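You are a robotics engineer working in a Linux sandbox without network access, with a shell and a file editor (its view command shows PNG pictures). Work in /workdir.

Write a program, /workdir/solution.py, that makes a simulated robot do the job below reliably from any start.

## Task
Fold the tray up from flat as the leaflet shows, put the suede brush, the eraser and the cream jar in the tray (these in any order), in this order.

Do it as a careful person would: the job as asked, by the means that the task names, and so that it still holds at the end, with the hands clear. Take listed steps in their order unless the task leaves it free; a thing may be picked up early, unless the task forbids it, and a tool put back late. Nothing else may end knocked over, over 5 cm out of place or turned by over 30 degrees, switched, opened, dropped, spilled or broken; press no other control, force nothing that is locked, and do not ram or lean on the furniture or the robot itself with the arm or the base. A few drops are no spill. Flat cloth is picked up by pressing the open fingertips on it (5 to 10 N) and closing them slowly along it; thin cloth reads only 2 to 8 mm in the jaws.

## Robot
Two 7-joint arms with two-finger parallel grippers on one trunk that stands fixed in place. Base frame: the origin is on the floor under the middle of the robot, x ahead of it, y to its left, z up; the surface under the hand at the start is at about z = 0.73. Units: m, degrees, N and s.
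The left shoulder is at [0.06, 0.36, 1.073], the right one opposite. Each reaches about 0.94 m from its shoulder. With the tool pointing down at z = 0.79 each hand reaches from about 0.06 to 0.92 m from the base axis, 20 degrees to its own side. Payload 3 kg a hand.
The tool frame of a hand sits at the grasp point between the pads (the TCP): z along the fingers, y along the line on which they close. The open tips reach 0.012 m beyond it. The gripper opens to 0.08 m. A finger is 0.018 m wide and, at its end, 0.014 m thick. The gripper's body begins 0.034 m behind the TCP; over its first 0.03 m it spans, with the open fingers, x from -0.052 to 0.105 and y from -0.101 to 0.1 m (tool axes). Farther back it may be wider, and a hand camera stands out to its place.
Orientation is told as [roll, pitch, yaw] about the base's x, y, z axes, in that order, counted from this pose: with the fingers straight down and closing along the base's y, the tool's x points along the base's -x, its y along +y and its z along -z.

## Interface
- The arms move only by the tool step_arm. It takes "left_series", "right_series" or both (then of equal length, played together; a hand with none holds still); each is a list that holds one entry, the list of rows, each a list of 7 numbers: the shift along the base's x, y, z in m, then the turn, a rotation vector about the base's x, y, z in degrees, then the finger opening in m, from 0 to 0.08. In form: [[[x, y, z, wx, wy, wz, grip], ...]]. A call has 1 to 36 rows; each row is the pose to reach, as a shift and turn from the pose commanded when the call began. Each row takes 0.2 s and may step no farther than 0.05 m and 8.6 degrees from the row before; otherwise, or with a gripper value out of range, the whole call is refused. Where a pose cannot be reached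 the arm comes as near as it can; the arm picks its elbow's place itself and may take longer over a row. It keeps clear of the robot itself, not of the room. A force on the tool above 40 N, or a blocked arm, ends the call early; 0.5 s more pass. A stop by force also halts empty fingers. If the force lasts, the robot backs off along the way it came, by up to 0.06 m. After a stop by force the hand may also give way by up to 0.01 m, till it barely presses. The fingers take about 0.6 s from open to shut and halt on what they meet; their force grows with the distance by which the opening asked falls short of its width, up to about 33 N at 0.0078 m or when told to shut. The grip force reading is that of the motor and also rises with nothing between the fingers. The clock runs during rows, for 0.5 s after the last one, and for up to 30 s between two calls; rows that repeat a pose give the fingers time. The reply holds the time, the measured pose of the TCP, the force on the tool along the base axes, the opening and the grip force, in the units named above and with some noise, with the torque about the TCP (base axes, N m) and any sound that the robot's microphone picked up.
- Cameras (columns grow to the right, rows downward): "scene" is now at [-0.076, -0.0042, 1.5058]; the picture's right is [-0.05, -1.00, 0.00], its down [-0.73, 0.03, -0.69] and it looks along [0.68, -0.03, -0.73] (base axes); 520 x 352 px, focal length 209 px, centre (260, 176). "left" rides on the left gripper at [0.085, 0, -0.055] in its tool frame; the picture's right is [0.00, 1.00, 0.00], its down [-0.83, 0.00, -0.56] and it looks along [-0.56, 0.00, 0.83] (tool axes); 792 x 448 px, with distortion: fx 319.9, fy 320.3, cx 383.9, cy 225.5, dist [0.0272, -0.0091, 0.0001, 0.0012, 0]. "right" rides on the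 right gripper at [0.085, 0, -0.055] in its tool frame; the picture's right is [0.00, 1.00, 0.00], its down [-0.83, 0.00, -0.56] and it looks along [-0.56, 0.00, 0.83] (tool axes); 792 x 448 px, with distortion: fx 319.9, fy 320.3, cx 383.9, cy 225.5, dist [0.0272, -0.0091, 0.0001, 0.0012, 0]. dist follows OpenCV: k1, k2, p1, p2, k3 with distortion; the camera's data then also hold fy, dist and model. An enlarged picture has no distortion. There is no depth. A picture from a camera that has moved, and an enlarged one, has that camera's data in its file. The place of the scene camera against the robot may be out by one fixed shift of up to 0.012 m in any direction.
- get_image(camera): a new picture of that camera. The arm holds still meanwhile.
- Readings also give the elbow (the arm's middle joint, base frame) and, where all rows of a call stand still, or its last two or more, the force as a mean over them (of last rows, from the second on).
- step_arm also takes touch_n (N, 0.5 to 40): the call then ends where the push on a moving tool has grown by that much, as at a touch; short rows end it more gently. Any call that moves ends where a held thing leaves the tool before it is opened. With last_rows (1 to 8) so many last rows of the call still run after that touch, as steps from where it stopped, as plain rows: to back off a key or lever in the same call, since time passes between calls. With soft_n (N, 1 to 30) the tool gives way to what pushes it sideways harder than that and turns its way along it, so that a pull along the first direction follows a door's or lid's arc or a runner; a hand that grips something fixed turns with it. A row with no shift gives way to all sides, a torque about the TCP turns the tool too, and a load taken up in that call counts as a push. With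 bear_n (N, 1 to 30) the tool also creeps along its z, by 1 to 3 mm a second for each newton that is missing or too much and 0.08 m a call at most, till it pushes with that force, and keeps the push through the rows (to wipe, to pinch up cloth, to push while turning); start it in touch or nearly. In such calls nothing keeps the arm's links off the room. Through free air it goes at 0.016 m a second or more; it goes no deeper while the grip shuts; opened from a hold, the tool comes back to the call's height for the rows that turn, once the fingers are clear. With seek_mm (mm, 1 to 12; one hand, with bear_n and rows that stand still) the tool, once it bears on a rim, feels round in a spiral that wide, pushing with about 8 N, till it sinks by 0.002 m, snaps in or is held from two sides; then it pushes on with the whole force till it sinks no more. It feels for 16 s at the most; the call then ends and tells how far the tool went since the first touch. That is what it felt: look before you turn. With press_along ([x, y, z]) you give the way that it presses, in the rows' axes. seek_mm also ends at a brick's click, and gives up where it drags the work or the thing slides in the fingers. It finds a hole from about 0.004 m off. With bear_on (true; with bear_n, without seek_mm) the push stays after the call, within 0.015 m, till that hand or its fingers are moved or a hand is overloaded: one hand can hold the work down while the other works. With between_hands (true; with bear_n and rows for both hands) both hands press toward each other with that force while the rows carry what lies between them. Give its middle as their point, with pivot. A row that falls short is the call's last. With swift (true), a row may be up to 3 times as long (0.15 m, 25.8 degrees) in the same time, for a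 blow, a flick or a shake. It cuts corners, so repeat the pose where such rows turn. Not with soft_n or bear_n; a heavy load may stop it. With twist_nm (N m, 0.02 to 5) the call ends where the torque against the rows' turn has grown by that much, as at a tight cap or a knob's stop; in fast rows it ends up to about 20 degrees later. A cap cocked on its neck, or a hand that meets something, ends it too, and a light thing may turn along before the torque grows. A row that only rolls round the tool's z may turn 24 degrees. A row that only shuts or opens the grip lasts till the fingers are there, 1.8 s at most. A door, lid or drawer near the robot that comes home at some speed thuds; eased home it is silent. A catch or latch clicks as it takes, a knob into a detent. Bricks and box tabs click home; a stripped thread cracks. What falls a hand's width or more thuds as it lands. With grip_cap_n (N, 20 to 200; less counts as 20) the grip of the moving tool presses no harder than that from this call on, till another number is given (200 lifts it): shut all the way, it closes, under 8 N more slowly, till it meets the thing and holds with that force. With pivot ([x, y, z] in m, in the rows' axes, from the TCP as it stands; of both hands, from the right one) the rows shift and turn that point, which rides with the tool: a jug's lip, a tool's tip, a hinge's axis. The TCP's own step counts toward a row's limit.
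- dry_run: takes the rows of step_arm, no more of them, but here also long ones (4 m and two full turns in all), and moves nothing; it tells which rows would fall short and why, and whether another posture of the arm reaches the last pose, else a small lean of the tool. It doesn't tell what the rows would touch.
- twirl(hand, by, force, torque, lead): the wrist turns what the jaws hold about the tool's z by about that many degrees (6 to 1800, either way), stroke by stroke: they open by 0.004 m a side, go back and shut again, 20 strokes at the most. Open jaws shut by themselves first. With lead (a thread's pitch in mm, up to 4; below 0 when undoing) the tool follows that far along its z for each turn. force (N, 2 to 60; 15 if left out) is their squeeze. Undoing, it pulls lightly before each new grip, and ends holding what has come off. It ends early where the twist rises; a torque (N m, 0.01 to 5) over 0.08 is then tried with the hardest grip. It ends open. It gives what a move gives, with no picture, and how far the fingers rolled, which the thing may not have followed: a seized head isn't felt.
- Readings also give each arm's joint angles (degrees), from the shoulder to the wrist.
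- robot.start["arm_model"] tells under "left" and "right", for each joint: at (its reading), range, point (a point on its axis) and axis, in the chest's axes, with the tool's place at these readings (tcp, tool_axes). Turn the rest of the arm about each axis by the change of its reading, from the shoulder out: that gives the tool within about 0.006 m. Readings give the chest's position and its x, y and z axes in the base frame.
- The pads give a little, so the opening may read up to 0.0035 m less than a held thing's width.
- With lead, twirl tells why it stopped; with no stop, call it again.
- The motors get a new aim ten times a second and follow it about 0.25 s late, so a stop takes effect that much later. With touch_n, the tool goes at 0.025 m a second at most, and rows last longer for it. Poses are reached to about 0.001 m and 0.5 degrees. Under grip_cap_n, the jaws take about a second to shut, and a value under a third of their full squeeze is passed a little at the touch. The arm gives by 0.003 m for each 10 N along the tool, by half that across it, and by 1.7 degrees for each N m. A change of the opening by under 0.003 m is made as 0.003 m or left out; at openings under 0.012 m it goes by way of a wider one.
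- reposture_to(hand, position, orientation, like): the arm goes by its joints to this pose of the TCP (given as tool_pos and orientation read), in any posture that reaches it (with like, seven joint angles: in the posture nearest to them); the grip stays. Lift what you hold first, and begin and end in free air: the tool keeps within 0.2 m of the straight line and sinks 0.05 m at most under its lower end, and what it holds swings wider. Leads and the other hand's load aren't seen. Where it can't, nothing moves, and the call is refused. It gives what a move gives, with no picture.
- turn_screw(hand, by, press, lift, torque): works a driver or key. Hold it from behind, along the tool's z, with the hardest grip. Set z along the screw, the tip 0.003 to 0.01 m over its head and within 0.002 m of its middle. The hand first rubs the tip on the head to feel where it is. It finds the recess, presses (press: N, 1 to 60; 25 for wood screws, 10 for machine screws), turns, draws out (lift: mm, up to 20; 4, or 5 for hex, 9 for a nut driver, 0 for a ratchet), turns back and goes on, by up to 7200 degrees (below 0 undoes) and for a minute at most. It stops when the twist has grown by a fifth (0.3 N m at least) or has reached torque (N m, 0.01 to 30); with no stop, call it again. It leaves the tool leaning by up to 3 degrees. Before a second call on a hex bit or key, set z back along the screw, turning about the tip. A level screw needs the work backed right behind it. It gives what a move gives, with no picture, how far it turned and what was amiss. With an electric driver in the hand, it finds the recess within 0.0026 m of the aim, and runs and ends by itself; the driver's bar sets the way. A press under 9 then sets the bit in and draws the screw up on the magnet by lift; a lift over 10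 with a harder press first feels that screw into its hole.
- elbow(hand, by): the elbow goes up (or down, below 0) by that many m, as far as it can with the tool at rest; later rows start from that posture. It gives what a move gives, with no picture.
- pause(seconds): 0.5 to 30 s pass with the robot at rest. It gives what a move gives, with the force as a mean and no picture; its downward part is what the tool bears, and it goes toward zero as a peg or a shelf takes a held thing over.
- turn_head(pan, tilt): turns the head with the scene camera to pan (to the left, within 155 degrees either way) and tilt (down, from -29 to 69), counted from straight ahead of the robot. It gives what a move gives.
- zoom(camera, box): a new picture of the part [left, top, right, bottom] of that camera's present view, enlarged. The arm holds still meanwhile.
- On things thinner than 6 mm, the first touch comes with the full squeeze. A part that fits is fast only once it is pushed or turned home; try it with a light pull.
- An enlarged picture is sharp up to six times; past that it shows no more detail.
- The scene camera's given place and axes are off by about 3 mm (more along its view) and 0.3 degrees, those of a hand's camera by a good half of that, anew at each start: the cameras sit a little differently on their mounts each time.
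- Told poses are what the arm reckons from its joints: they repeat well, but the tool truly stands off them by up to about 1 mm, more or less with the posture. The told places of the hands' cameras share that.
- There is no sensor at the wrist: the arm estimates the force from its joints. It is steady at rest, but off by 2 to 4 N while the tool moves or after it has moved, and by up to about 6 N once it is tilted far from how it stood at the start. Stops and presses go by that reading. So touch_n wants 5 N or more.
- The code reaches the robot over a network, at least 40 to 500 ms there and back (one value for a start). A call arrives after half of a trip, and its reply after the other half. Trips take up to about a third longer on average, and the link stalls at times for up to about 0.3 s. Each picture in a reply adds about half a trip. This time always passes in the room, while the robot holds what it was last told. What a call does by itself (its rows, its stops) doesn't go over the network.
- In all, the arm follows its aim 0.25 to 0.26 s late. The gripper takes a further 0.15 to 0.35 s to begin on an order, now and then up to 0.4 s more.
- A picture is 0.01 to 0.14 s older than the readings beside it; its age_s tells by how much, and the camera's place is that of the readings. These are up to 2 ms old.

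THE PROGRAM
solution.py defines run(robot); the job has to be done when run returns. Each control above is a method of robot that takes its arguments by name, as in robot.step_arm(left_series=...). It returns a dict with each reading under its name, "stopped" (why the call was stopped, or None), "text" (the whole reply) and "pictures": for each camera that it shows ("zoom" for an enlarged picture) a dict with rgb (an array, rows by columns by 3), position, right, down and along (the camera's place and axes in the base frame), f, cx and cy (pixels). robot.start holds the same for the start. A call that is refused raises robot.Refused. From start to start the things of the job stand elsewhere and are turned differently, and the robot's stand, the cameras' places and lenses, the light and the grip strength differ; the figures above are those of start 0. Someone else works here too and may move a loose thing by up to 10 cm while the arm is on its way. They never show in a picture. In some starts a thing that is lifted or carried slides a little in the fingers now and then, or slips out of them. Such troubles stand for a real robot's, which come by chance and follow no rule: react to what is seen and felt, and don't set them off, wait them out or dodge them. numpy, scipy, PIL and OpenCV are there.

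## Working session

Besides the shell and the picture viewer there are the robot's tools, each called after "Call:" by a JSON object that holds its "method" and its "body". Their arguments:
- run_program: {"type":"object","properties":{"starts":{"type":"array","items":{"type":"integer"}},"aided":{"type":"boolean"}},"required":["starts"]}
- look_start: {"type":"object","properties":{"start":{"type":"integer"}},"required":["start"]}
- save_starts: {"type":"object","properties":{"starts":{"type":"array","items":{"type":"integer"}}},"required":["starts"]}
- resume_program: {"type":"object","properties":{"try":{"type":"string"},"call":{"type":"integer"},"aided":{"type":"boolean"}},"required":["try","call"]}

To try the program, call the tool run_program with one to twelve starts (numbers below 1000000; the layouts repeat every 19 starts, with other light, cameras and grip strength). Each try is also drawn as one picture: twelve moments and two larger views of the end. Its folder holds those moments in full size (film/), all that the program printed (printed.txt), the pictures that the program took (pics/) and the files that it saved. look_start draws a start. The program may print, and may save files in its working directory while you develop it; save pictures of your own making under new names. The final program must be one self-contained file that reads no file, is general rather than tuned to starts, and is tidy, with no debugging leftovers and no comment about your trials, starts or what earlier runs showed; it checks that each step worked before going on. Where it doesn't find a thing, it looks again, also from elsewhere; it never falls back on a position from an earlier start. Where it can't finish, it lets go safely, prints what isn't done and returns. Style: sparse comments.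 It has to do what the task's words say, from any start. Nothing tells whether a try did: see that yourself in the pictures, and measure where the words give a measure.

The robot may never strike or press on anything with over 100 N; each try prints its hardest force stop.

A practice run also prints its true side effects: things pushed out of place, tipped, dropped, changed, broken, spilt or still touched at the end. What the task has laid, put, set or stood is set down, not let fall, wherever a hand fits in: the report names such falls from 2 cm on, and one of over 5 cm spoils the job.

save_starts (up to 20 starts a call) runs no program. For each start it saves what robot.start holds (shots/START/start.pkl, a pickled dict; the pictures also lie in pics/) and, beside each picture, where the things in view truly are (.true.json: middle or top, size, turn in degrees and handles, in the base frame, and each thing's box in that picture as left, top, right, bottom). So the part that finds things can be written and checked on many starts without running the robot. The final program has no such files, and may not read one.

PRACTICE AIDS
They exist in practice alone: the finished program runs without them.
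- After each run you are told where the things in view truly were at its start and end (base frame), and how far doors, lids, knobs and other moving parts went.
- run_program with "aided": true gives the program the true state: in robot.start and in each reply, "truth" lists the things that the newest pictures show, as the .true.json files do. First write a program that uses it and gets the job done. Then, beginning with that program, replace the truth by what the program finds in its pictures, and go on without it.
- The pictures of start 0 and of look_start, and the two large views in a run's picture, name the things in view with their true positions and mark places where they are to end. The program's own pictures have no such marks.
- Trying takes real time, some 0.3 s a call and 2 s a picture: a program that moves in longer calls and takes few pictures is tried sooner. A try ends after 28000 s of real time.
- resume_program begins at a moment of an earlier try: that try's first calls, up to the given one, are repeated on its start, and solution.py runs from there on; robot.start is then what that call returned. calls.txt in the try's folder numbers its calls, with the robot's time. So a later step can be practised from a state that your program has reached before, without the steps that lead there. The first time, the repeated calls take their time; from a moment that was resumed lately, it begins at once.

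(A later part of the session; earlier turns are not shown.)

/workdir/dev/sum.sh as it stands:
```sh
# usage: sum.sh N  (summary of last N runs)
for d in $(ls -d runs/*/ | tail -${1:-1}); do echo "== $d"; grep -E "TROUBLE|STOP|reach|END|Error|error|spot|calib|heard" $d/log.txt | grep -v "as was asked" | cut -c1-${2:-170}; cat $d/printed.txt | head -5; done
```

Call:
{"method": "run_program", "body": {"starts": [3,4,16,17,11,18,1,2], "aided": true}}

```text
start 3: the program ran to its end; ended at 633 s after 310 calls; force stops 1, the hardest at 44 N; side effects: none; picture: runs/042_start3/film.png
truly, at the start (base frame, m): tray middle [0.501, 0.121, 0.731], turned -79.0 degrees; suede brush middle [0.686, -0.174, 0.755], turned 105.0 degrees; tray inside top [0.505, 0.122, 0.733], turned -79.0 degrees; eraser middle [0.608, -0.189, 0.75], turned 94.0 degrees; cream jar middle [0.522, -0.206, 0.76], turned 101.0 degrees; tray left back ear middle [0.571, 0.279, 0.731], turned to 0.0 degrees (shut 90.0, open 0.0); tray left outer wall middle [0.473, 0.261, 0.731], turned to 0.0 degrees (shut 90.0, open 0.0); tray left wall top middle [0.467, 0.292, 0.731], turned to 0.0 degrees (shut 90.0, open 0.0); tray back wall middle [0.6, 0.14, 0.731], turned to 0.0 degrees (shut 90.0, open 0.0); tray left inner wall middle [0.461, 0.324, 0.731], turned to 0.0 degrees (shut 90.0, open 0.0); tray leaflet middle [0.78, 0.187, 0.863], turned -88.0 degrees; tray left front ear middle [0.376, 0.241, 0.731], turned to 0.0 degrees (shut 90.0, open 0.0); tray front wall middle [0.402, 0.101, 0.731], turned to 0.0 degrees (shut 90.0, open 0.0); small black work board middle [0.613, -0.188, 0.735], turned 101.0 degrees; tray right back ear middle [0.626, 0.001, 0.731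], turned to 0.0 degrees (shut 90.0, open 0.0); tray right outer wall middle [0.529, -0.019, 0.731], turned to 0.0 degrees (shut 90.0, open 0.0)
truly, at the end (base frame, m): tray middle [0.452, 0.2, 0.731], turned -100.0 degrees; suede brush middle [0.44, 0.231, 0.748], turned 80.0 degrees; tray inside top [0.456, 0.199, 0.733], turned -100.0 degrees; eraser middle [0.466, 0.141, 0.746], turned 170.0 degrees; cream jar middle [0.49, 0.234, 0.753], turned 76.0 degrees; tray right wall top middle [0.433, 0.091, 0.79], turned to 88.8 degrees (shut 90.0, open 0.0); tray back wall middle [0.522, 0.187, 0.761], turned to 90.6 degrees (shut 90.0, open 0.0); tray right inner wall middle [0.434, 0.095, 0.761], turned to 90.5 degrees (shut 90.0, open 0.0); tray right outer wall middle [0.432, 0.088, 0.761], turned to 89.5 degrees (shut 90.0, open 0.0); tray front wall middle [0.382, 0.212, 0.761], turned to 90.2 degrees (shut 90.0, open 0.0); tray right front ear middle [0.394, 0.098, 0.759], turned to 89.6 degrees (shut 90.0, open 0.0); tray left wall top middle [0.471, 0.308, 0.789], turned to 90.9 degrees (shut 90.0, open 0.0); tray left inner wall middle [0.47, 0.304, 0.761], turned to 88.4 degrees (shut 90.0, open 0.0); tray left outer wall middle [0.471, 0.311, 0.761], turned to 89.5 degrees (shut 90.0, open 0.0); tray left front ear middle [0.432, 0.315, 0.759], turned to 89.6 degrees (shut 90.0, open 0.0); tray leaflet middle [0.78, 0.187, 0.863], turned -88.0 degrees
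truly, parts that move: tray left back ear turns from 90 (shut) to 0 (open) degrees: 0 at the start, -67.7 to 150.3 on the way, 89.6 at the end; tray left outer wall turns from 90 (shut) to 0 (open) degrees: 0 at the start, -0.5 to 90.4 on the way, 89.5 at the end; tray left wall top turns from 90 (shut) to 0 (open) degrees: 0 at the start, 0 to 99 on the way, 90.9 at the end; tray back wall turns from 90 (shut) to 0 (open) degrees: 0 at the start, 0 to 157.6 on the way, 90.6 at the end; tray left inner wall turns from 90 (shut) to 0 (open) degrees: 0 at the start, 0 to 109.9 on the way, 88.4 at the end; tray left front ear turns from 90 (shut) to 0 (open) degrees: 0 at the start, -68.1 to 154.3 on the way, 89.6 at the end; tray front wall turns from 90 (shut) to 0 (open) degrees: 0 at the start, -0.7 to 157.7 on the way, 90.2 at the end; tray right back ear turns from 90 (shut) to 0 (open) degrees: 0 at the start, -67.7 to 149.9 on the way, 89.6 at the end

start 4: the program ran to its end; ended at 358 s after 177 calls; force stops 4, the hardest at 49 N; side effects: none; picture: runs/042_start4/film.png
truly, at the start (base frame, m): tray middle [0.501, 0.215, 0.731], turned 78.0 degrees; suede brush middle [0.506, -0.241, 0.755], turned -106.0 degrees; tray inside top [0.497, 0.216, 0.733], turned 78.0 degrees; eraser middle [0.581, -0.268, 0.75], turned -117.0 degrees; cream jar middle [0.663, -0.298, 0.76], turned -110.0 degrees; tray front wall middle [0.6, 0.195, 0.731], turned to 0.0 degrees (shut 90.0, open 0.0); tray leaflet middle [0.808, 0.157, 0.863], turned -72.0 degrees; tray left front ear middle [0.569, 0.056, 0.731], turned to 0.0 degrees (shut 90.0, open 0.0); tray right front ear middle [0.628, 0.334, 0.731], turned to 0.0 degrees (shut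 90.0, open 0.0); tray left outer wall middle [0.472, 0.076, 0.731], turned to 0.0 degrees (shut 90.0, open 0.0); tray right outer wall middle [0.531, 0.355, 0.731], turned to 0.0 degrees (shut 90.0, open 0.0); tray left wall top middle [0.465, 0.044, 0.731], turned to 0.0 degrees (shut 90.0, open 0.0); small black work board middle [0.576, -0.266, 0.735], turned -110.0 degrees; tray back wall middle [0.403, 0.236, 0.731], turned to 0.0 degrees (shut 90.0, open 0.0); tray right wall top middle [0.537, 0.387, 0.731], turned to 0.0 degrees (shut 90.0, open 0.0); tray left inner wall middle [0.459, 0.013, 0.731], turned to 0.0 degrees (shut 90.0, open 0.0)
truly, at the end (base frame, m): tray middle [0.476, 0.28, 0.731], turned 80.0 degrees; suede brush middle [0.506, -0.241, 0.755], turned -106.0 degrees; tray inside top [0.472, 0.28, 0.733], turned 80.0 degrees; eraser middle [0.581, -0.268, 0.75], turned -117.0 degrees; cream jar middle [0.663, -0.298, 0.76], turned -110.0 degrees; tray right back ear middle [0.456, 0.396, 0.759], turned to 88.0 degrees (shut 90.0, open 0.0); tray right front ear middle [0.533, 0.382, 0.759], turned to 88.8 degrees (shut 90.0, open 0.0); tray left back ear middle [0.364, 0.161, 0.759], turned to -34.6 degrees (shut 90.0, open 0.0); tray back wall middle [0.405, 0.292, 0.761], turned to 90.0 degrees (shut 90.0, open 0.0); tray right outer wall middle [0.5, 0.42, 0.732], turned to 0.2 degrees (shut 90.0, open 0.0); tray left outer wall middle [0.451, 0.139, 0.732], turned to 0.0 degrees (shut 90.0, open 0.0); tray front wall middle [0.546, 0.268, 0.761], turned to 90.6 degrees (shut 90.0, open 0.0); tray right wall top middle [0.506, 0.452, 0.732], turned to 0.0 degrees (shut 90.0, open 0.0); tray left wall top middle [0.446, 0.108, 0.732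], turned to -0.0 degrees (shut 90.0, open 0.0); tray left front ear middle [0.535, 0.128, 0.759], turned to -24.2 degrees (shut 90.0, open 0.0); tray right inner wall middle [0.511, 0.483, 0.732], turned to 0.1 degrees (shut 90.0, open 0.0)
truly, parts that move: tray front wall turns from 90 (shut) to 0 (open) degrees: 0 at the start, 0 to 155.1 on the way, 90.6 at the end; tray left front ear turns from 90 (shut) to 0 (open) degrees: 0 at the start, -59.5 to 0 on the way, -24.2 at the end; tray right front ear turns from 90 (shut) to 0 (open) degrees: 0 at the start, -59.5 to 150.3 on the way, 88.8 at the end; tray left outer wall turns from 90 (shut) to 0 (open) degrees: 0 at the start, -0.2 to 1.2 on the way, 0 at the end; tray right outer wall turns from 90 (shut) to 0 (open) degrees: 0 at the start, 0 to 1.4 on the way, 0.2 at the end; tray left wall top turns from 90 (shut) to 0 (open) degrees: 0 at the start, 0 to 0 on the way, -0 at the end; tray back wall turns from 90 (shut) to 0 (open) degrees: 0 at the start, -0.8 to 156.6 on the way, 90 at the end; tray right wall top turns from 90 (shut) to 0 (open) degrees: 0 at the start, -0.1 to 0.1 on the way, 0 at the end
Not done: the right ears, the right end wall, the left end wall, setting it ready, and filling the tray (stopped in row 4 (right hand): the force on the tool passed its limit at 40 N (the readings are from after the stop) (hand on the other arm); the commanded pose is now the measured one).

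start 16: the program ran to its end; ended at 597 s after 267 calls; force stops 3, the hardest at 56 N; side effects: none; picture: runs/042_start16/film.png
truly, at the start (base frame, m): tray middle [0.478, 0.228, 0.731], turned -68.0 degrees; suede brush middle [0.558, -0.16, 0.755], turned -110.0 degrees; tray inside top [0.482, 0.229, 0.733], turned -68.0 degrees; eraser middle [0.631, -0.193, 0.75], turned -121.0 degrees; cream jar middle [0.711, -0.228, 0.76], turned -114.0 degrees; tray back wall middle [0.572, 0.265, 0.731], turned to 0.0 degrees (shut 90.0, open 0.0); tray right outer wall middle [0.531, 0.095, 0.731], turned to 0.0 degrees (shut 90.0, open 0.0); tray right back ear middle [0.623, 0.133, 0.731], turned to 0.0 degrees (shut 90.0, open 0.0); tray front wall middle [0.385, 0.19, 0.731], turned to 0.0 degrees (shut 90.0, open 0.0); tray right wall top middle [0.543, 0.065, 0.731], turned to 0.0 degrees (shut 90.0, open 0.0); tray right front ear middle [0.439, 0.059, 0.731], turned to 0.0 degrees (shut 90.0, open 0.0); tray right inner wall middle [0.555, 0.036, 0.731], turned to 0.0 degrees (shut 90.0, open 0.0); tray left outer wall middle [0.426, 0.36, 0.731], turned to 0.0 degrees (shut 90.0, open 0.0); tray left back ear middle [0.518, 0.397, 0.731], turned to 0.0 degrees (shut 90.0, open 0.0); tray left wall top middle [0.414, 0.39, 0.731], turned to 0.0 degrees (shut 90.0, open 0.0); tray left front ear middle [0.334, 0.323, 0.731], turned to 0.0 degrees (shut 90.0, open 0.0)
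truly, at the end (base frame, m): tray middle [0.434, 0.199, 0.731], turned -100.0 degrees; suede brush middle [0.423, 0.232, 0.748], turned -100.0 degrees; tray inside top [0.438, 0.199, 0.733], turned -100.0 degrees; eraser middle [0.448, 0.142, 0.743], turned 170.0 degrees; cream jar middle [0.472, 0.234, 0.753], turned -139.0 degrees; tray right wall top middle [0.415, 0.091, 0.79], turned to 88.6 degrees (shut 90.0, open 0.0); tray back wall middle [0.505, 0.187, 0.761], turned to 89.4 degrees (shut 90.0, open 0.0); tray right inner wall middle [0.415, 0.094, 0.761], turned to 90.7 degrees (shut 90.0, open 0.0); tray right back ear middle [0.454, 0.084, 0.76], turned to 89.6 degrees (shut 90.0, open 0.0); tray right outer wall middle [0.414, 0.087, 0.761], turned to 89.5 degrees (shut 90.0, open 0.0); tray front wall middle [0.364, 0.212, 0.761], turned to 90.1 degrees (shut 90.0, open 0.0); tray right front ear middle [0.376, 0.098, 0.759], turned to 89.6 degrees (shut 90.0, open 0.0); tray left wall top middle [0.454, 0.308, 0.789], turned to 91.2 degrees (shut 90.0, open 0.0); tray left inner wall middle [0.453, 0.304, 0.761], turned to 88.1 degrees (shut 90.0, open 0.0); tray left back ear middle [0.493, 0.301, 0.76], turned to 89.6 degrees (shut 90.0, open 0.0); tray left outer wall middle [0.454, 0.311, 0.761], turned to 89.5 degrees (shut 90.0, open 0.0)
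truly, parts that move: tray back wall turns from 90 (shut) to 0 (open) degrees: 0 at the start, 0 to 155.3 on the way, 89.4 at the end; tray right outer wall turns from 90 (shut) to 0 (open) degrees: 0 at the start, -2.7 to 90.5 on the way, 89.5 at the end; tray right back ear turns from 90 (shut) to 0 (open) degrees: 0 at the start, -60.3 to 150.5 on the way, 89.6 at the end; tray front wall turns from 90 (shut) to 0 (open) degrees: 0 at the start, -0.8 to 158.1 on the way, 90.1 at the end; tray right wall top turns from 90 (shut) to 0 (open) degrees: 0 at the start, 0 to 99.1 on the way, 88.6 at the end; tray right front ear turns from 90 (shut) to 0 (open) degrees: 0 at the start, -69.5 to 152.8 on the way, 89.6 at the end; tray right inner wall turns from 90 (shut) to 0 (open) degrees: 0 at the start, 0 to 109.8 on the way, 90.7 at the end; tray left outer wall turns from 90 (shut) to 0 (open) degrees: 0 at the start, 0 to 90.4 on the way, 89.5 at the end

start 17: the program ran to its end; ended at 252 s after 111 calls; force stops 4, the hardest at 63 N; side effects: none; picture: runs/042_start17/film.png
truly, at the start (base frame, m): tray middle [0.691, 0.164, 0.731], turned -90.0 degrees; suede brush middle [0.709, -0.263, 0.755], turned -113.0 degrees; tray inside top [0.695, 0.164, 0.733], turned -90.0 degrees; eraser middle [0.781, -0.299, 0.75], turned -124.0 degrees; cream jar middle [0.859, -0.337, 0.76], turned -117.0 degrees; tray front wall middle [0.591, 0.164, 0.731], turned to 0.0 degrees (shut 90.0, open 0.0); tray left front ear middle [0.592, 0.306, 0.731], turned to 0.0 degrees (shut 90.0, open 0.0); tray right front ear middle [0.592, 0.022, 0.731], turned to 0.0 degrees (shut 90.0, open 0.0); tray left outer wall middle [0.692, 0.306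, 0.731], turned to 0.0 degrees (shut 90.0, open 0.0); tray left wall top middle [0.692, 0.339, 0.731], turned to 0.0 degrees (shut 90.0, open 0.0); tray right outer wall middle [0.691, 0.021, 0.731], turned to 0.0 degrees (shut 90.0, open 0.0); tray left inner wall middle [0.692, 0.37, 0.731], turned to 0.0 degrees (shut 90.0, open 0.0); tray right wall top middle [0.691, -0.011, 0.731], turned to 0.0 degrees (shut 90.0, open 0.0); tray back wall middle [0.792, 0.164, 0.731], turned to 0.0 degrees (shut 90.0, open 0.0); tray left back ear middle [0.791, 0.306, 0.731], turned to 0.0 degrees (shut 90.0, open 0.0); tray right inner wall middle [0.691, -0.043, 0.731], turned to 0.0 degrees (shut 90.0, open 0.0)
truly, at the end (base frame, m): tray middle [0.633, 0.161, 0.731], turned -80.0 degrees; suede brush middle [0.709, -0.263, 0.755], turned -113.0 degrees; tray inside top [0.637, 0.161, 0.733], turned -80.0 degrees; eraser middle [0.781, -0.299, 0.75], turned -124.0 degrees; cream jar middle [0.859, -0.337, 0.76], turned -117.0 degrees; tray front wall middle [0.563, 0.148, 0.761], turned to 89.9 degrees (shut 90.0, open 0.0); tray left front ear middle [0.576, 0.262, 0.759], turned to 90.7 degrees (shut 90.0, open 0.0); tray left back ear middle [0.654, 0.276, 0.761], turned to 88.9 degrees (shut 90.0, open 0.0); tray right front ear middle [0.567, 0.011, 0.759], turned to -36.8 degrees (shut 90.0, open 0.0); tray left outer wall middle [0.609, 0.301, 0.732], turned to 0.0 degrees (shut 90.0, open 0.0); tray back wall middle [0.705, 0.173, 0.761], turned to 87.4 degrees (shut 90.0, open 0.0); tray left wall top middle [0.603, 0.333, 0.732], turned to 0.1 degrees (shut 90.0, open 0.0); tray left inner wall middle [0.598, 0.364, 0.732], turned to -0.0 degrees (shut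 90.0, open 0.0); tray right outer wall middle [0.658, 0.02, 0.732], turned to 0.0 degrees (shut 90.0, open 0.0); tray right wall top middle [0.664, -0.012, 0.732], turned to -0.0 degrees (shut 90.0, open 0.0); tray right back ear middle [0.742, 0.038, 0.759], turned to -22.8 degrees (shut 90.0, open 0.0)
truly, parts that move: tray front wall turns from 90 (shut) to 0 (open) degrees: 0 at the start, -0.8 to 157.6 on the way, 89.9 at the end; tray left front ear turns from 90 (shut) to 0 (open) degrees: 0 at the start, -67.6 to 153.1 on the way, 90.7 at the end; tray right front ear turns from 90 (shut) to 0 (open) degrees: 0 at the start, -67.6 to 1.2 on the way, -36.8 at the end; tray left outer wall turns from 90 (shut) to 0 (open) degrees: 0 at the start, 0 to 0.1 on the way, 0 at the end; tray left wall top turns from 90 (shut) to 0 (open) degrees: 0 at the start, 0 to 0.1 on the way, 0.1 at the end; tray right outer wall turns from 90 (shut) to 0 (open) degrees: 0 at the start, 0 to 1 on the way, 0 at the end; tray left inner wall turns from 90 (shut) to 0 (open) degrees: 0 at the start, 0 to 0 on the way, -0 at the end; tray right wall top turns from 90 (shut) to 0 (open) degrees: 0 at the start, 0 to 0 on the way, -0 at the end
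Not done: the right ears, the right end wall, the left end wall, setting it ready, and filling the tray (stopped in row 4 (left hand): the force on the tool passed its limit at 63 N (the readings are from after the stop) (hand on the other arm); the commanded pose is now the measured one).

start 11: the program ran to its end; ended at 725 s after 369 calls; force stops 1, the hardest at 57 N; side effects: none; picture: runs/042_start11/film.png
truly, at the start (base frame, m): tray middle [0.686, 0.22, 0.731], turned -89.0 degrees; suede brush middle [0.738, -0.285, 0.755], turned -26.0 degrees; tray inside top [0.69, 0.22, 0.733], turned -89.0 degrees; eraser middle [0.778, -0.215, 0.75], turned -37.0 degrees; cream jar middle [0.821, -0.139, 0.76], turned -30.0 degrees; tray front wall middle [0.586, 0.217, 0.731], turned to 0.0 degrees (shut 90.0, open 0.0); tray left front ear middle [0.584, 0.359, 0.731], turned to 0.0 degrees (shut 90.0, open 0.0); tray left outer wall middle [0.683, 0.362, 0.731], turned to 0.0 degrees (shut 90.0, open 0.0); tray left wall top middle [0.682, 0.395, 0.731], turned to 0.0 degrees (shut 90.0, open 0.0); tray right front ear middle [0.591, 0.075, 0.731], turned to 0.0 degrees (shut 90.0, open 0.0); tray left inner wall middle [0.681, 0.426, 0.731], turned to 0.0 degrees (shut 90.0, open 0.0); tray right outer wall middle [0.69, 0.077, 0.731], turned to 0.0 degrees (shut 90.0, open 0.0); tray back wall middle [0.787, 0.222, 0.731], turned to 0.0 degrees (shut 90.0, open 0.0); tray left back ear middle [0.782, 0.364, 0.731], turned to 0.0 degrees (shut 90.0, open 0.0); tray right wall top middle [0.691, 0.045, 0.731], turned to 0.0 degrees (shut 90.0, open 0.0); small black work board middle [0.775, -0.219, 0.735], turned -30.0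 degrees
truly, at the end (base frame, m): tray middle [0.585, 0.062, 0.731], turned -100.0 degrees; suede brush middle [0.575, 0.095, 0.748], turned 80.0 degrees; tray inside top [0.589, 0.061, 0.733], turned -100.0 degrees; eraser middle [0.593, -0.005, 0.743], turned 80.0 degrees; cream jar middle [0.821, -0.139, 0.76], turned -30.0 degrees; tray left wall top middle [0.604, 0.17, 0.789], turned to 90.7 degrees (shut 90.0, open 0.0); tray left outer wall middle [0.605, 0.173, 0.761], turned to 89.5 degrees (shut 90.0, open 0.0); tray left inner wall middle [0.603, 0.166, 0.761], turned to 88.6 degrees (shut 90.0, open 0.0); tray left front ear middle [0.566, 0.177, 0.759], turned to 89.6 degrees (shut 90.0, open 0.0); tray left back ear middle [0.643, 0.163, 0.76], turned to 89.6 degrees (shut 90.0, open 0.0); tray front wall middle [0.515, 0.074, 0.761], turned to 90.3 degrees (shut 90.0, open 0.0); tray back wall middle [0.656, 0.049, 0.761], turned to 89.4 degrees (shut 90.0, open 0.0); tray right wall top middle [0.566, -0.047, 0.79], turned to 88.3 degrees (shut 90.0, open 0.0); tray right inner wall middle [0.567, -0.043, 0.761], turned to 91.0 degrees (shut 90.0, open 0.0); tray right front ear middle [0.527, -0.04, 0.759], turned to 89.6 degrees (shut 90.0, open 0.0); tray right outer wall middle [0.565, -0.05, 0.761], turned to 89.5 degrees (shut 90.0, open 0.0)
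truly, parts that move: tray front wall turns from 90 (shut) to 0 (open) degrees: 0 at the start, -0.7 to 157.7 on the way, 90.3 at the end; tray left front ear turns from 90 (shut) to 0 (open) degrees: 0 at the start, -68.2 to 151.5 on the way, 89.6 at the end; tray left outer wall turns from 90 (shut) to 0 (open) degrees: 0 at the start, -0.2 to 90.4 on the way, 89.5 at the end; tray left wall top turns from 90 (shut) to 0 (open) degrees: 0 at the start, 0 to 99.7 on the way, 90.7 at the end; tray right front ear turns from 90 (shut) to 0 (open) degrees: 0 at the start, -68.2 to 149.8 on the way, 89.6 at the end; tray left inner wall turns from 90 (shut) to 0 (open) degrees: 0 at the start, 0 to 109.2 on the way, 88.6 at the end; tray right outer wall turns from 90 (shut) to 0 (open) degrees: 0 at the start, -2.6 to 90.5 on the way, 89.5 at the end; tray back wall turns from 90 (shut) to 0 (open) degrees: 0 at the start, 0 to 158.4 on the way, 89.4 at the end
Not done: the cream jar is not in the tray (the cream jar is not in view).

start 18: the program ran to its end; ended at 318 s after 126 calls; force stops 4, the hardest at 66 N; side effects: none; picture: runs/042_start18/film.png
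truly, at the start (base frame, m): tray middle [0.627, 0.31, 0.731], turned -109.0 degrees; suede brush middle [0.667, -0.118, 0.755], turned -108.0 degrees; tray inside top [0.631, 0.309, 0.733], turned -109.0 degrees; eraser middle [0.741, -0.148, 0.75], turned -119.0 degrees; cream jar middle [0.821, -0.181, 0.76], turned -112.0 degrees; tray right front ear middle [0.487, 0.209, 0.731], turned to 0.0 degrees (shut 90.0, open 0.0); tray front wall middle [0.532, 0.343, 0.731], turned to 0.0 degrees (shut 90.0, open 0.0); small black work board middle [0.736, -0.146, 0.735], turned -112.0 degrees; tray right outer wall middle [0.581, 0.176, 0.731], turned to 0.0 degrees (shut 90.0, open 0.0); tray right wall top middle [0.57, 0.145, 0.731], turned to 0.0 degrees (shut 90.0, open 0.0); tray right inner wall middle [0.56, 0.115, 0.731], turned to 0.0 degrees (shut 90.0, open 0.0); tray left front ear middle [0.58, 0.477, 0.731], turned to 0.0 degrees (shut 90.0, open 0.0); tray left outer wall middle [0.674, 0.445, 0.731], turned to 0.0 degrees (shut 90.0, open 0.0); tray right back ear middle [0.675, 0.144, 0.731], turned to 0.0 degrees (shut 90.0, open 0.0); tray back wall middle [0.722, 0.277, 0.731], turned to 0.0 degrees (shut 90.0, open 0.0); tray left wall top middle [0.684, 0.476, 0.731], turned to 0.0 degrees (shut 90.0, open 0.0)
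truly, at the end (base frame, m): tray middle [0.536, 0.341, 0.731], turned -80.0 degrees; suede brush middle [0.667, -0.118, 0.755], turned -108.0 degrees; tray inside top [0.54, 0.341, 0.733], turned -80.0 degrees; eraser middle [0.741, -0.148, 0.75], turned -119.0 degrees; tray front wall middle [0.466, 0.329, 0.761], turned to 89.8 degrees (shut 90.0, open 0.0); tray left front ear middle [0.479, 0.442, 0.759], turned to 91.4 degrees (shut 90.0, open 0.0); tray left back ear middle [0.557, 0.456, 0.76], turned to 89.2 degrees (shut 90.0, open 0.0); tray right front ear middle [0.469, 0.192, 0.759], turned to -38.2 degrees (shut 90.0, open 0.0); tray left outer wall middle [0.513, 0.481, 0.731], turned to -0.0 degrees (shut 90.0, open 0.0); tray back wall middle [0.607, 0.353, 0.761], turned to 88.8 degrees (shut 90.0, open 0.0); tray left wall top middle [0.507, 0.513, 0.732], turned to 0.1 degrees (shut 90.0, open 0.0); tray left inner wall middle [0.502, 0.544, 0.732], turned to -0.0 degrees (shut 90.0, open 0.0); tray right outer wall middle [0.56, 0.2, 0.732], turned to 0.3 degrees (shut 90.0, open 0.0); tray right wall top middle [0.565, 0.168, 0.732], turned to -0.0 degrees (shut 90.0, open 0.0); tray right inner wall middle [0.571, 0.137, 0.732], turned to -0.0 degrees (shut 90.0, open 0.0); tray right back ear middle [0.649, 0.223, 0.759], turned to -38.1 degrees (shut 90.0, open 0.0)
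truly, parts that move: tray right front ear turns from 90 (shut) to 0 (open) degrees: 0 at the start, -68.9 to 1.6 on the way, -38.2 at the end; tray front wall turns from 90 (shut) to 0 (open) degrees: 0 at the start, -0.8 to 157.9 on the way, 89.8 at the end; tray right outer wall turns from 90 (shut) to 0 (open) degrees: 0 at the start, 0 to 2 on the way, 0.3 at the end; tray right wall top turns from 90 (shut) to 0 (open) degrees: 0 at the start, 0 to 0 on the way, -0 at the end; tray right inner wall turns from 90 (shut) to 0 (open) degrees: 0 at the start, 0 to 0 on the way, -0 at the end; tray left front ear turns from 90 (shut) to 0 (open) degrees: 0 at the start, -68.9 to 154.2 on the way, 91.4 at the end; tray left outer wall turns from 90 (shut) to 0 (open) degrees: 0 at the start, 0 to 0.1 on the way, -0 at the end; tray right back ear turns from 90 (shut) to 0 (open) degrees: 0 at the start, -69.2 to 0 on the way, -38.1 at the end
Not done: the right ears, the right end wall, the left end wall, setting it ready, and filling the tray (stopped in row 4 (left hand): the force on the tool passed its limit at 50 N (the readings are from after the stop) (hand on the other arm); the commanded pose is now the measured one).

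start 1: the program ran to its end; ended at 169 s after 82 calls; force stops 1, the hardest at 40 N; side effects: none; picture: runs/042_start1/film.png
truly, at the start (base frame, m): tray middle [0.545, 0.108, 0.731], turned -70.0 degrees; suede brush middle [0.53, -0.305, 0.755], turned -120.0 degrees; tray inside top [0.549, 0.109, 0.733], turned -70.0 degrees; eraser middle [0.596, -0.35, 0.75], turned -131.0 degrees; cream jar middle [0.668, -0.399, 0.76], turned -124.0 degrees; tray back wall middle [0.639, 0.143, 0.731], turned to 0.0 degrees (shut 90.0, open 0.0); tray left outer wall middle [0.496, 0.242, 0.731], turned to 0.0 degrees (shut 90.0, open 0.0); tray left back ear middle [0.589, 0.276, 0.731], turned to 0.0 degrees (shut 90.0, open 0.0); tray left wall top middle [0.484, 0.272, 0.731], turned to 0.0 degrees (shut 90.0, open 0.0); small black work board middle [0.592, -0.347, 0.735], turned -124.0 degrees; tray front wall middle [0.45, 0.073, 0.731], turned to 0.0 degrees (shut 90.0, open 0.0); tray left inner wall middle [0.473, 0.302, 0.731], turned to 0.0 degrees (shut 90.0, open 0.0); tray left front ear middle [0.403, 0.207, 0.731], turned to 0.0 degrees (shut 90.0, open 0.0); tray leaflet middle [0.837, 0.098, 0.863], turned -93.0 degrees; tray right outer wall middle [0.594, -0.026, 0.731], turned to 0.0 degrees (shut 90.0, open 0.0); tray right back ear middle [0.687, 0.009, 0.731], turned to 0.0 degrees (shut 90.0, open 0.0)
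truly, at the end (base frame, m): tray middle [0.477, 0.105, 0.731], turned -75.0 degrees; suede brush middle [0.53, -0.305, 0.755], turned -120.0 degrees; tray inside top [0.481, 0.106, 0.733], turned -75.0 degrees; eraser middle [0.596, -0.35, 0.75], turned -131.0 degrees; cream jar middle [0.668, -0.399, 0.76], turned -124.0 degrees; tray right front ear middle [0.437, -0.053, 0.758], turned to -0.2 degrees (shut 90.0, open 0.0); tray front wall middle [0.4, 0.085, 0.759], turned to 73.0 degrees (shut 90.0, open 0.0); tray right outer wall middle [0.514, -0.033, 0.732], turned to 0.0 degrees (shut 90.0, open 0.0); tray left back ear middle [0.529, 0.259, 0.76], turned to -36.3 degrees (shut 90.0, open 0.0); tray left front ear middle [0.364, 0.222, 0.758], turned to -0.2 degrees (shut 90.0, open 0.0); tray left outer wall middle [0.441, 0.243, 0.732], turned to 0.0 degrees (shut 90.0, open 0.0); tray right wall top middle [0.522, -0.064, 0.732], turned to 0.0 degrees (shut 90.0, open 0.0); tray back wall middle [0.545, 0.123, 0.761], turned to 93.0 degrees (shut 90.0, open 0.0); tray left wall top middle [0.433, 0.274, 0.732], turned to 0.2 degrees (shut 90.0, open 0.0); tray right back ear middle [0.598, -0.004, 0.76], turned to -36.1 degrees (shut 90.0, open 0.0); tray right inner wall middle [0.53, -0.095, 0.732], turned to 0.0 degrees (shut 90.0, open 0.0)
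truly, parts that move: tray back wall turns from 90 (shut) to 0 (open) degrees: 0 at the start, 0 to 157.7 on the way, 93 at the end; tray left outer wall turns from 90 (shut) to 0 (open) degrees: 0 at the start, 0 to 0.1 on the way, 0 at the end; tray left back ear turns from 90 (shut) to 0 (open) degrees: 0 at the start, -68 to 0 on the way, -36.3 at the end; tray left wall top turns from 90 (shut) to 0 (open) degrees: 0 at the start, 0 to 0.2 on the way, 0.2 at the end; tray front wall turns from 90 (shut) to 0 (open) degrees: 0 at the start, -0.8 to 127.3 on the way, 73 at the end; tray left inner wall turns from 90 (shut) to 0 (open) degrees: 0 at the start, 0 to 0 on the way, -0 at the end; tray left front ear turns from 90 (shut) to 0 (open) degrees: 0 at the start, -0.2 to 0 on the way, -0.2 at the end; tray right outer wall turns from 90 (shut) to 0 (open) degrees: 0 at the start, 0 to 1 on the way, 0 at the end
Not done: the near long wall, the left ears, the right ears, the right end wall, the left end wall, setting it ready, and filling the tray (a pose is out of reach).

start 2: the program ran to its end; ended at 560 s after 258 calls; force stops 1, the hardest at 40 N; side effects: none; picture: runs/042_start2/film.png
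truly, at the start (base frame, m): tray middle [0.627, 0.017, 0.731], turned -65.0 degrees; suede brush middle [0.782, -0.371, 0.755], turned 71.0 degrees; tray inside top [0.631, 0.019, 0.733], turned -65.0 degrees; eraser middle [0.708, -0.34, 0.75], turned 60.0 degrees; cream jar middle [0.628, -0.306, 0.76], turned 67.0 degrees; small black work board middle [0.713, -0.342, 0.735], turned 67.0 degrees; tray left back ear middle [0.659, 0.188, 0.731], turned to 0.0 degrees (shut 90.0, open 0.0); tray left outer wall middle [0.568, 0.147, 0.731], turned to 0.0 degrees (shut 90.0, open 0.0); tray left wall top middle [0.555, 0.176, 0.731], turned to 0.0 degrees (shut 90.0, open 0.0); tray left inner wall middle [0.542, 0.205, 0.731], turned to 0.0 degrees (shut 90.0, open 0.0); tray back wall middle [0.719, 0.059, 0.731], turned to 0.0 degrees (shut 90.0, open 0.0); tray right front ear middle [0.596, -0.153, 0.731], turned to 0.0 degrees (shut 90.0, open 0.0); tray left front ear middle [0.478, 0.105, 0.731], turned to 0.0 degrees (shut 90.0, open 0.0); tray leaflet middle [0.929, 0.105, 0.863], turned -88.0 degrees; tray front wall middle [0.536, -0.024, 0.731], turned to 0.0 degrees (shut 90.0, open 0.0); tray right inner wall middle [0.713, -0.171, 0.731], turned to 0.0 degrees (shut 90.0, open 0.0)
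truly, at the end (base frame, m): tray middle [0.585, 0.061, 0.731], turned -99.0 degrees; suede brush middle [0.573, 0.094, 0.748], turned 81.0 degrees; tray inside top [0.589, 0.06, 0.733], turned -99.0 degrees; eraser middle [0.598, 0.004, 0.743], turned -9.0 degrees; cream jar middle [0.622, 0.096, 0.753], turned 58.0 degrees; tray right wall top middle [0.568, -0.048, 0.79], turned to 89.0 degrees (shut 90.0, open 0.0); tray back wall middle [0.656, 0.05, 0.761], turned to 89.7 degrees (shut 90.0, open 0.0); tray right inner wall middle [0.568, -0.044, 0.761], turned to 90.3 degrees (shut 90.0, open 0.0); tray right back ear middle [0.607, -0.054, 0.759], turned to 89.6 degrees (shut 90.0, open 0.0); tray right outer wall middle [0.567, -0.051, 0.761], turned to 89.5 degrees (shut 90.0, open 0.0); tray front wall middle [0.514, 0.072, 0.761], turned to 89.9 degrees (shut 90.0, open 0.0); tray right front ear middle [0.529, -0.042, 0.759], turned to 89.6 degrees (shut 90.0, open 0.0); tray left wall top middle [0.602, 0.17, 0.79], turned to 89.7 degrees (shut 90.0, open 0.0); tray left inner wall middle [0.602, 0.166, 0.761], turned to 89.6 degrees (shut 90.0, open 0.0); tray left back ear middle [0.641, 0.163, 0.759], turned to 89.6 degrees (shut 90.0, open 0.0); tray left outer wall middle [0.603, 0.173, 0.761], turned to 89.5 degrees (shut 90.0, open 0.0)
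truly, parts that move: tray left back ear turns from 90 (shut) to 0 (open) degrees: 0 at the start, -68.2 to 150.2 on the way, 89.6 at the end; tray left outer wall turns from 90 (shut) to 0 (open) degrees: 0 at the start, 0 to 90.4 on the way, 89.5 at the end; tray left wall top turns from 90 (shut) to 0 (open) degrees: 0 at the start, 0 to 99.5 on the way, 89.7 at the end; tray left inner wall turns from 90 (shut) to 0 (open) degrees: 0 at the start, 0 to 109.6 on the way, 89.6 at the end; tray back wall turns from 90 (shut) to 0 (open) degrees: 0 at the start, 0 to 157.8 on the way, 89.7 at the end; tray right front ear turns from 90 (shut) to 0 (open) degrees: 0 at the start, -64.7 to 152.7 on the way, 89.6 at the end; tray left front ear turns from 90 (shut) to 0 (open) degrees: 0 at the start, -64.7 to 152.6 on the way, 89.6 at the end; tray front wall turns from 90 (shut) to 0 (open) degrees: 0 at the start, -0.7 to 156.6 on the way, 89.9 at the end
```

```bash
cd /workdir; sh dev/sum.sh 8 200
```

```text
== runs/042_start1/
  spot (0.449 0.100 0.2) edge (0.379 0.000 0.2)
  calib right [0.4 0.  0. ]
  calib left [-0.8  1.4  0. ]
  spot (0.449 0.100 0.2) edge (0.379 0.000 0.2)
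  #72 STOP stopped in row 9 (left hand): the force on the tool passed its limit at 40 N (the readings are from after the 
  #72 TROUBLE Trouble('stopped in row 9 (left hand): the force on the tool passed its limit at 40 N (the readings are from after the stop); the commanded pose is now the meas | bw=93 fw=121 lbe=-36 rb
  #73 right hand out of reach, approached as far as the arm can: row 2 (row 2: joint 5, 6 at its end (1 is at the shoulder); short by 0.012 m and 1.0 degrees)
  #74 right hand out of reach, approached as far as the arm can: row 2 (row 2: joint 5, 6 at its end (1 is at the shoulder); short by 0.033 m and 1.0 degrees)
  #75 right hand out of reach, approached as far as the arm can: row 2 (row 2: joint 5, 6 at its end (1 is at the shoulder); short by 0.028 m and 1.0 degrees)
  #76 right hand out of reach, approached as far as the arm can: row 1 (row 1: joint 5, 6 at its end (1 is at the shoulder); short by 0.012 m and 1.0 degrees)
  #76 TROUBLE Trouble('a pose is out of reach') | bw=93 fw=73 lbe=-36 rbe=-36
  #77 right hand out of reach, approached as far as the arm can: row 2 (row 2: joint 5, 6 at its end (1 is at the shoulder); short by 0.034 m and 1.0 degrees)
  #78 right hand out of reach, approached as far as the arm can: row 2 (row 2: joint 5, 6 at its end (1 is at the shoulder); short by 0.023 m and 1.0 degrees)
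  #79 right hand out of reach, approached as far as the arm can: row 2 (row 2: joint 5, 6 at its end (1 is at the shoulder); short by 0.019 m and 1.0 degrees)
  #80 right hand out of reach, approached as far as the arm can: row 2 (row 2: joint 5, 6 at its end (1 is at the shoulder); short by 0.004 m and 4.0 degrees)
  #80 TROUBLE Trouble('a pose is out of reach') | bw=93 fw=73 lbe=-36 rbe=-36
  #82 right hand out of reach, approached as far as the arm can: row 2 (row 2: joint 5, 6 at its end (1 is at the shoulder); short by 0.004 m and 4.0 degrees)
  #82 TROUBLE Trouble('a pose is out of reach') | bw=93 fw=73 lbe=-36 rbe=-36
#82 t=169 cpu=5 END bw=93 fw=73 lbe=-36 rbe=-36
Not done: the near long wall, the left ears, the right ears, the right end wall, the left end wall, setting it ready, and filling the tray (a pose is out of reach).
== runs/042_start11/
  spot (0.552 0.220 -0.0) edge (0.482 0.000 -0.0)
  calib right [1.  2.8 0. ]
  calib left [0.1 1.3 0. ]
  spot (0.552 0.220 -0.0) edge (0.482 0.000 -0.0)
  spot (0.587 0.220 -0.0) edge (0.482 0.000 -0.0)
  #113 STOP stopped in row 12 (right hand): the force on the tool passed its limit at 57 N (the readings are from after th
  #113 TROUBLE Trouble('stopped in row 12 (right hand): the force on the tool passed its limit at 57 N (the readings are from after the stop) (hand on the other arm); the comm | bw=89 fw=90 lbe=89 lfe
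  spot (0.587 0.220 -10.0) edge (0.482 0.000 -0.0)
  spot (0.587 0.220 -10.0) edge (0.482 0.000 -0.0)
  #156 STOP stopped in row 2 (right hand): the held thing left the tool; the commanded pose is now the measured one
  #158 STOP stopped in row 2 (right hand): the held thing left the tool; the commanded pose is now the measured one
  #160 STOP stopped in row 2 (right hand): the held thing left the tool; the commanded pose is now the measured one
  #161 STOP stopped in row 1 (right hand): the held thing left the tool; the commanded pose is now the measured one
  #162 STOP stopped in row 2 (right hand): the held thing left the tool; the commanded pose is now the measured one
  #196 heard: click, click
  spot (0.587 0.220 -10.0) edge (0.482 0.000 -0.0)
  #229 STOP stopped in row 2 (left hand): the held thing left the tool; the commanded pose is now the measured one
  #231 STOP stopped in row 2 (left hand): the held thing left the tool; the commanded pose is now the measured one
  #234 STOP stopped in row 2 (left hand): the held thing left the tool; the commanded pose is now the measured one
  #240 heard: click, click
  spot (0.587 0.060 -10.0) edge (0.482 0.000 -0.0)
  #299 TROUBLE Trouble('the cream jar is not in view') | bw=89 fw=90 lbe=90 lfe=90 liw=89 low=90 lwt=91 rbe=90 rfe=90 riw=91 row=90 rwt=88
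  #313 TROUBLE Trouble('the cream jar is not in view') | bw=89 fw=90 lbe=90 lfe=90 liw=89 low=90 lwt=91 rbe=90 rfe=90 riw=91 row=90 rwt=88
  #327 TROUBLE Trouble('the cream jar is not in view') | bw=89 fw=90 lbe=90 lfe=90 liw=89 low=90 lwt=91 rbe=90 rfe=90 riw=91 row=90 rwt=88
  #341 TROUBLE Trouble('the cream jar is not in view') | bw=89 fw=90 lbe=90 lfe=90 liw=89 low=90 lwt=91 rbe=90 rfe=90 riw=91 row=90 rwt=88
  #355 TROUBLE Trouble('the cream jar is not in view') | bw=89 fw=90 lbe=90 lfe=90 liw=89 low=90 lwt=91 rbe=90 rfe=90 riw=91 row=90 rwt=88
  #369 TROUBLE Trouble('the cream jar is not in view') | bw=89 fw=90 lbe=90 lfe=90 liw=89 low=90 lwt=91 rbe=90 rfe=90 riw=91 row=90 rwt=88
#369 t=725 cpu=31 END bw=89 fw=90 lbe=90 lfe=90 liw=89 low=90 lwt=91 rbe=90 rfe=90 riw=91 row=90 rwt=88
Not done: the cream jar is not in the tray (the cream jar is not in view).
== runs/042_start16/
  spot (0.400 0.220 0.1) edge (0.330 0.000 0.1)
  calib right [1.4 0.6 0. ]
  calib left [-1.6 -0.4  0. ]
  spot (0.400 0.220 0.1) edge (0.330 0.000 0.1)
  spot (0.434 0.340 -9.9) edge (0.330 0.000 0.1)
  #107 STOP stopped in row 11 (left hand): the force on the tool passed its limit at 48 N (the readings are from after the
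  #107 TROUBLE Trouble('stopped in row 11 (left hand): the force on the tool passed its limit at 48 N (the readings are from after the stop) (hand on the other arm); the comma | bw=88 fw=90 lbe=90 lfe
  #108 STOP stopped in row 4 (right hand): the force on the tool passed its limit at 41 N (the readings are from after the
  #108 TROUBLE Trouble('stopped in row 4 (right hand): the force on the tool passed its limit at 41 N (the readings are from after the stop) (hand on the other arm); the comma | bw=88 fw=90 lbe=90 lfe
  #109 STOP stopped in row 4 (left hand): the force on the tool passed its limit at 56 N (the readings are from after the 
  #109 TROUBLE Trouble('stopped in row 4 (left hand): the force on the tool passed its limit at 56 N (the readings are from after the stop) (hand on the other arm); the comman | bw=88 fw=90 lbe=90 lfe
  spot (0.434 0.340 -9.9) edge (0.330 0.000 0.1)
  spot (0.434 0.340 -9.9) edge (0.330 0.000 0.1)
  #150 STOP stopped in row 2 (right hand): the held thing left the tool; the commanded pose is now the measured one
  #153 STOP stopped in row 2 (right hand): the held thing left the tool; the commanded pose is now the measured one
  #154 STOP stopped in row 1 (right hand): the held thing left the tool; the commanded pose is now the measured one
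  #155 STOP stopped in row 2 (right hand): the held thing left the tool; the commanded pose is now the measured one
  #156 STOP stopped in row 1 (right hand): the held thing left the tool; the commanded pose is now the measured one
  #162 heard: click, click
  spot (0.434 0.340 -9.9) edge (0.330 0.000 0.1)
  #193 left hand out of reach, approached as far as the arm can: row 1 (row 1: the arm would meet the other arm; short by 0.005 m and 0.0 degrees)
  #195 STOP stopped in row 2 (left hand): the held thing left the tool; the commanded pose is now the measured one
  #197 STOP stopped in row 2 (left hand): the held thing left the tool; the commanded pose is now the measured one
  #204 heard: click, click
  spot (0.435 0.200 -9.9) edge (0.330 0.000 0.1)
#267 t=597 cpu=17 END bw=89 fw=90 lbe=90 lfe=90 liw=88 low=90 lwt=91 rbe=90 rfe=90 riw=91 row=90 rwt=89
== runs/042_start17/
  spot (0.597 0.160 0.2) edge (0.527 0.000 0.2)
  calib right [-0.7  1.6  0. ]
  calib left [-2.3  1.   0. ]
  spot (0.597 0.160 0.2) edge (0.527 0.000 0.2)
  spot (0.632 0.160 10.2) edge (0.527 0.000 0.2)
  #108 STOP stopped in row 12 (left hand): the force on the tool passed its limit at 59 N (the readings are from after the
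  #108 TROUBLE Trouble('stopped in row 12 (left hand): the force on the tool passed its limit at 59 N (the readings are from after the stop) (hand on the other arm); the comma | bw=87 fw=90 lbe=89 lfe
  #109 STOP stopped in row 4 (left hand): the force on the tool passed its limit at 60 N (the readings are from after the 
  #109 TROUBLE Trouble('stopped in row 4 (left hand): the force on the tool passed its limit at 60 N (the readings are from after the stop) (hand on the other arm); the comman | bw=87 fw=90 lbe=89 lfe
  #110 STOP stopped in row 4 (left hand): the force on the tool passed its limit at 62 N (the readings are from after the 
  #110 TROUBLE Trouble('stopped in row 4 (left hand): the force on the tool passed its limit at 62 N (the readings are from after the stop) (hand on the other arm); the comman | bw=87 fw=90 lbe=89 lfe
  #111 STOP stopped in row 4 (left hand): the force on the tool passed its limit at 63 N (the readings are from after the 
  #111 TROUBLE Trouble('stopped in row 4 (left hand): the force on the tool passed its limit at 63 N (the readings are from after the stop) (hand on the other arm); the comman | bw=87 fw=90 lbe=89 lfe
#111 t=252 cpu=6 END bw=87 fw=90 lbe=89 lfe=91 rbe=-23 rfe=-37
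Not done: the right ears, the right end wall, the left end wall, setting it ready, and filling the tray (stopped in row 4 (left hand): the force on the tool passed its limit at 63 N (the readings are from after the stop) (hand on the other arm); the commanded pose is now the measured one).
== runs/042_start18/
  spot (0.500 0.300 -0.0) edge (0.430 0.000 -0.0)
  calib right [0.1 0.8 0. ]
  calib left [-0.8  1.8  0. ]
  spot (0.500 0.300 -0.0) edge (0.430 0.000 -0.0)
  spot (0.535 0.340 10.0) edge (0.430 0.000 -0.0)
  #123 STOP stopped in row 12 (right hand): the force on the tool passed its limit at 66 N (the readings are from after th
  #123 TROUBLE Trouble('stopped in row 12 (right hand): the force on the tool passed its limit at 66 N (the readings are from after the stop) (hand on the other arm); the comm | bw=89 fw=90 lbe=89 lfe
  #124 STOP stopped in row 4 (left hand): the force on the tool passed its limit at 49 N (the readings are from after the 
  #124 TROUBLE Trouble('stopped in row 4 (left hand): the force on the tool passed its limit at 49 N (the readings are from after the stop) (hand on the other arm); the comman | bw=89 fw=90 lbe=89 lfe
  #125 STOP stopped in row 4 (right hand): the force on the tool passed its limit at 56 N (the readings are from after the
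  #125 TROUBLE Trouble('stopped in row 4 (right hand): the force on the tool passed its limit at 56 N (the readings are from after the stop) (hand on the other arm); the comma | bw=89 fw=90 lbe=89 lfe
  #126 STOP stopped in row 4 (left hand): the force on the tool passed its limit at 50 N (the readings are from after the 
  #126 TROUBLE Trouble('stopped in row 4 (left hand): the force on the tool passed its limit at 50 N (the readings are from after the stop) (hand on the other arm); the comman | bw=89 fw=90 lbe=89 lfe
#126 t=318 cpu=7 END bw=89 fw=90 lbe=89 lfe=91 rbe=-38 rfe=-38
Not done: the right ears, the right end wall, the left end wall, setting it ready, and filling the tray (stopped in row 4 (left hand): the force on the tool passed its limit at 50 N (the readings are from after the stop) (hand on the other arm); the commanded pose is now the measured one).
== runs/042_start2/
  spot (0.550 0.040 0.2) edge (0.480 0.000 0.2)
  calib right [ 0.2 -0.4  0. ]
  calib left [-1.7  2.2  0. ]
  spot (0.550 0.040 0.2) edge (0.480 0.000 0.2)
  spot (0.585 0.040 10.2) edge (0.480 0.000 0.2)
  #108 STOP stopped in row 11 (right hand): the force on the tool passed its limit at 40 N (the readings are from after th
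  #108 TROUBLE Trouble('stopped in row 11 (right hand): the force on the tool passed its limit at 40 N (the readings are from after the stop) (hand on the other arm); the comm | bw=89 fw=90 lbe=89 lfe
  spot (0.585 0.040 10.2) edge (0.480 0.000 0.2)
  spot (0.584 0.060 -9.8) edge (0.480 0.000 0.2)
  #158 heard: click, click
  spot (0.584 0.060 -9.8) edge (0.480 0.000 0.2)
  #197 heard: click, click
  spot (0.584 0.060 -9.8) edge (0.480 0.000 0.2)
#258 t=560 cpu=18 END bw=90 fw=90 lbe=90 lfe=90 liw=90 low=90 lwt=90 rbe=90 rfe=90 riw=90 row=90 rwt=89
== runs/042_start3/
  spot (0.398 0.140 0.1) edge (0.328 0.000 0.1)
  calib right [-0.2  2.1  0. ]
  calib left [-2.7 -1.1  0. ]
  spot (0.398 0.140 0.1) edge (0.328 0.000 0.1)
  spot (0.512 0.300 0.1) edge (0.328 0.000 0.1)
  #118 STOP stopped in row 12 (right hand): the force on the tool passed its limit at 44 N (the readings are from after th
  #118 TROUBLE Trouble('stopped in row 12 (right hand): the force on the tool passed its limit at 44 N (the readings are from after the stop) (hand on the other arm); the comm | bw=89 fw=90 lbe=89 lfe
  spot (0.512 0.300 -9.9) edge (0.328 0.000 0.1)
  spot (0.512 0.280 -9.9) edge (0.328 0.000 0.1)
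  #166 STOP stopped in row 2 (right hand): the held thing left the tool; the commanded pose is now the measured one
  #171 heard: click, click
  spot (0.512 0.280 -9.9) edge (0.328 0.000 0.1)
  #201 STOP stopped in row 26 (left hand): the held thing left the tool; the commanded pose is now the measured one
  #207 STOP stopped in row 2 (left hand): the held thing left the tool; the commanded pose is now the measured one
  #212 heard: click, click
  spot (0.452 0.200 -9.9) edge (0.328 0.000 0.1)
  #259 STOP stopped in row 1 (right hand): the held thing left the tool; the commanded pose is now the measured one
  #259 TROUBLE Trouble('stopped in row 1 (right hand): the held thing left the tool; the commanded pose is now the measured one') | bw=91 fw=90 lbe=90 lfe=90 liw=88 low=90 lwt=91 rbe=90 rfe=90 riw=90 
  #269 TROUBLE Trouble('the fingers have met something on the way to the eraser') | bw=91 fw=90 lbe=90 lfe=90 liw=88 low=90 lwt=91 rbe=90 rfe=90 riw=90 row=90 rwt=89
#310 t=632 cpu=23 END bw=91 fw=90 lbe=90 lfe=90 liw=88 low=90 lwt=91 rbe=90 rfe=90 riw=90 row=90 rwt=89
== runs/042_start4/
  spot (0.400 0.220 -0.1) edge (0.330 0.000 -0.1)
  calib right [-2.7  1.   0. ]
  calib left [-0.7 -0.   0. ]
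  spot (0.400 0.220 -0.1) edge (0.330 0.000 -0.1)
  #69 STOP stopped in row 14 (left hand): the force on the tool passed its limit at 41 N (the readings are from after the
  #69 TROUBLE Trouble('stopped in row 14 (left hand): the force on the tool passed its limit at 41 N (the readings are from after the stop); the commanded pose is now the mea | bw=91 fw=62 lbe=-31 rbe
  spot (0.400 0.240 -0.1) edge (0.330 0.000 -0.1)
  spot (0.475 0.280 -10.1) edge (0.330 0.000 -0.1)
  #174 STOP stopped in row 11 (left hand): the force on the tool passed its limit at 49 N (the readings are from after the
  #174 TROUBLE Trouble('stopped in row 11 (left hand): the force on the tool passed its limit at 49 N (the readings are from after the stop) (hand on the other arm); the comma | bw=91 fw=90 lbe=89 lfe
  #175 STOP stopped in row 2 (left hand): the arm was blocked (arm near the other arm); the commanded pose is now the meas
  #175 TROUBLE Trouble('stopped in row 2 (left hand): the arm was blocked (arm near the other arm); the commanded pose is now the measured one') | bw=91 fw=90 lbe=89 lfe=88 rbe=-24 rfe=-35
  #176 STOP stopped in row 4 (right hand): the force on the tool passed its limit at 46 N (the readings are from after the
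  #176 TROUBLE Trouble('stopped in row 4 (right hand): the force on the tool passed its limit at 46 N (the readings are from after the stop) (hand on the other arm); the comma | bw=91 fw=90 lbe=89 lfe
  #177 STOP stopped in row 4 (right hand): the force on the tool passed its limit at 40 N (the readings are from after the
  #177 TROUBLE Trouble('stopped in row 4 (right hand): the force on the tool passed its limit at 40 N (the readings are from after the stop) (hand on the other arm); the comma | bw=91 fw=90 lbe=89 lfe
#177 t=358 cpu=12 END bw=91 fw=90 lbe=89 lfe=88 rbe=-24 rfe=-35
Not done: the right ears, the right end wall, the left end wall, setting it ready, and filling the tray (stopped in row 4 (right hand): the force on the tool passed its limit at 40 N (the readings are from after the stop) (hand on the other arm); the commanded pose is now the measured one).
```

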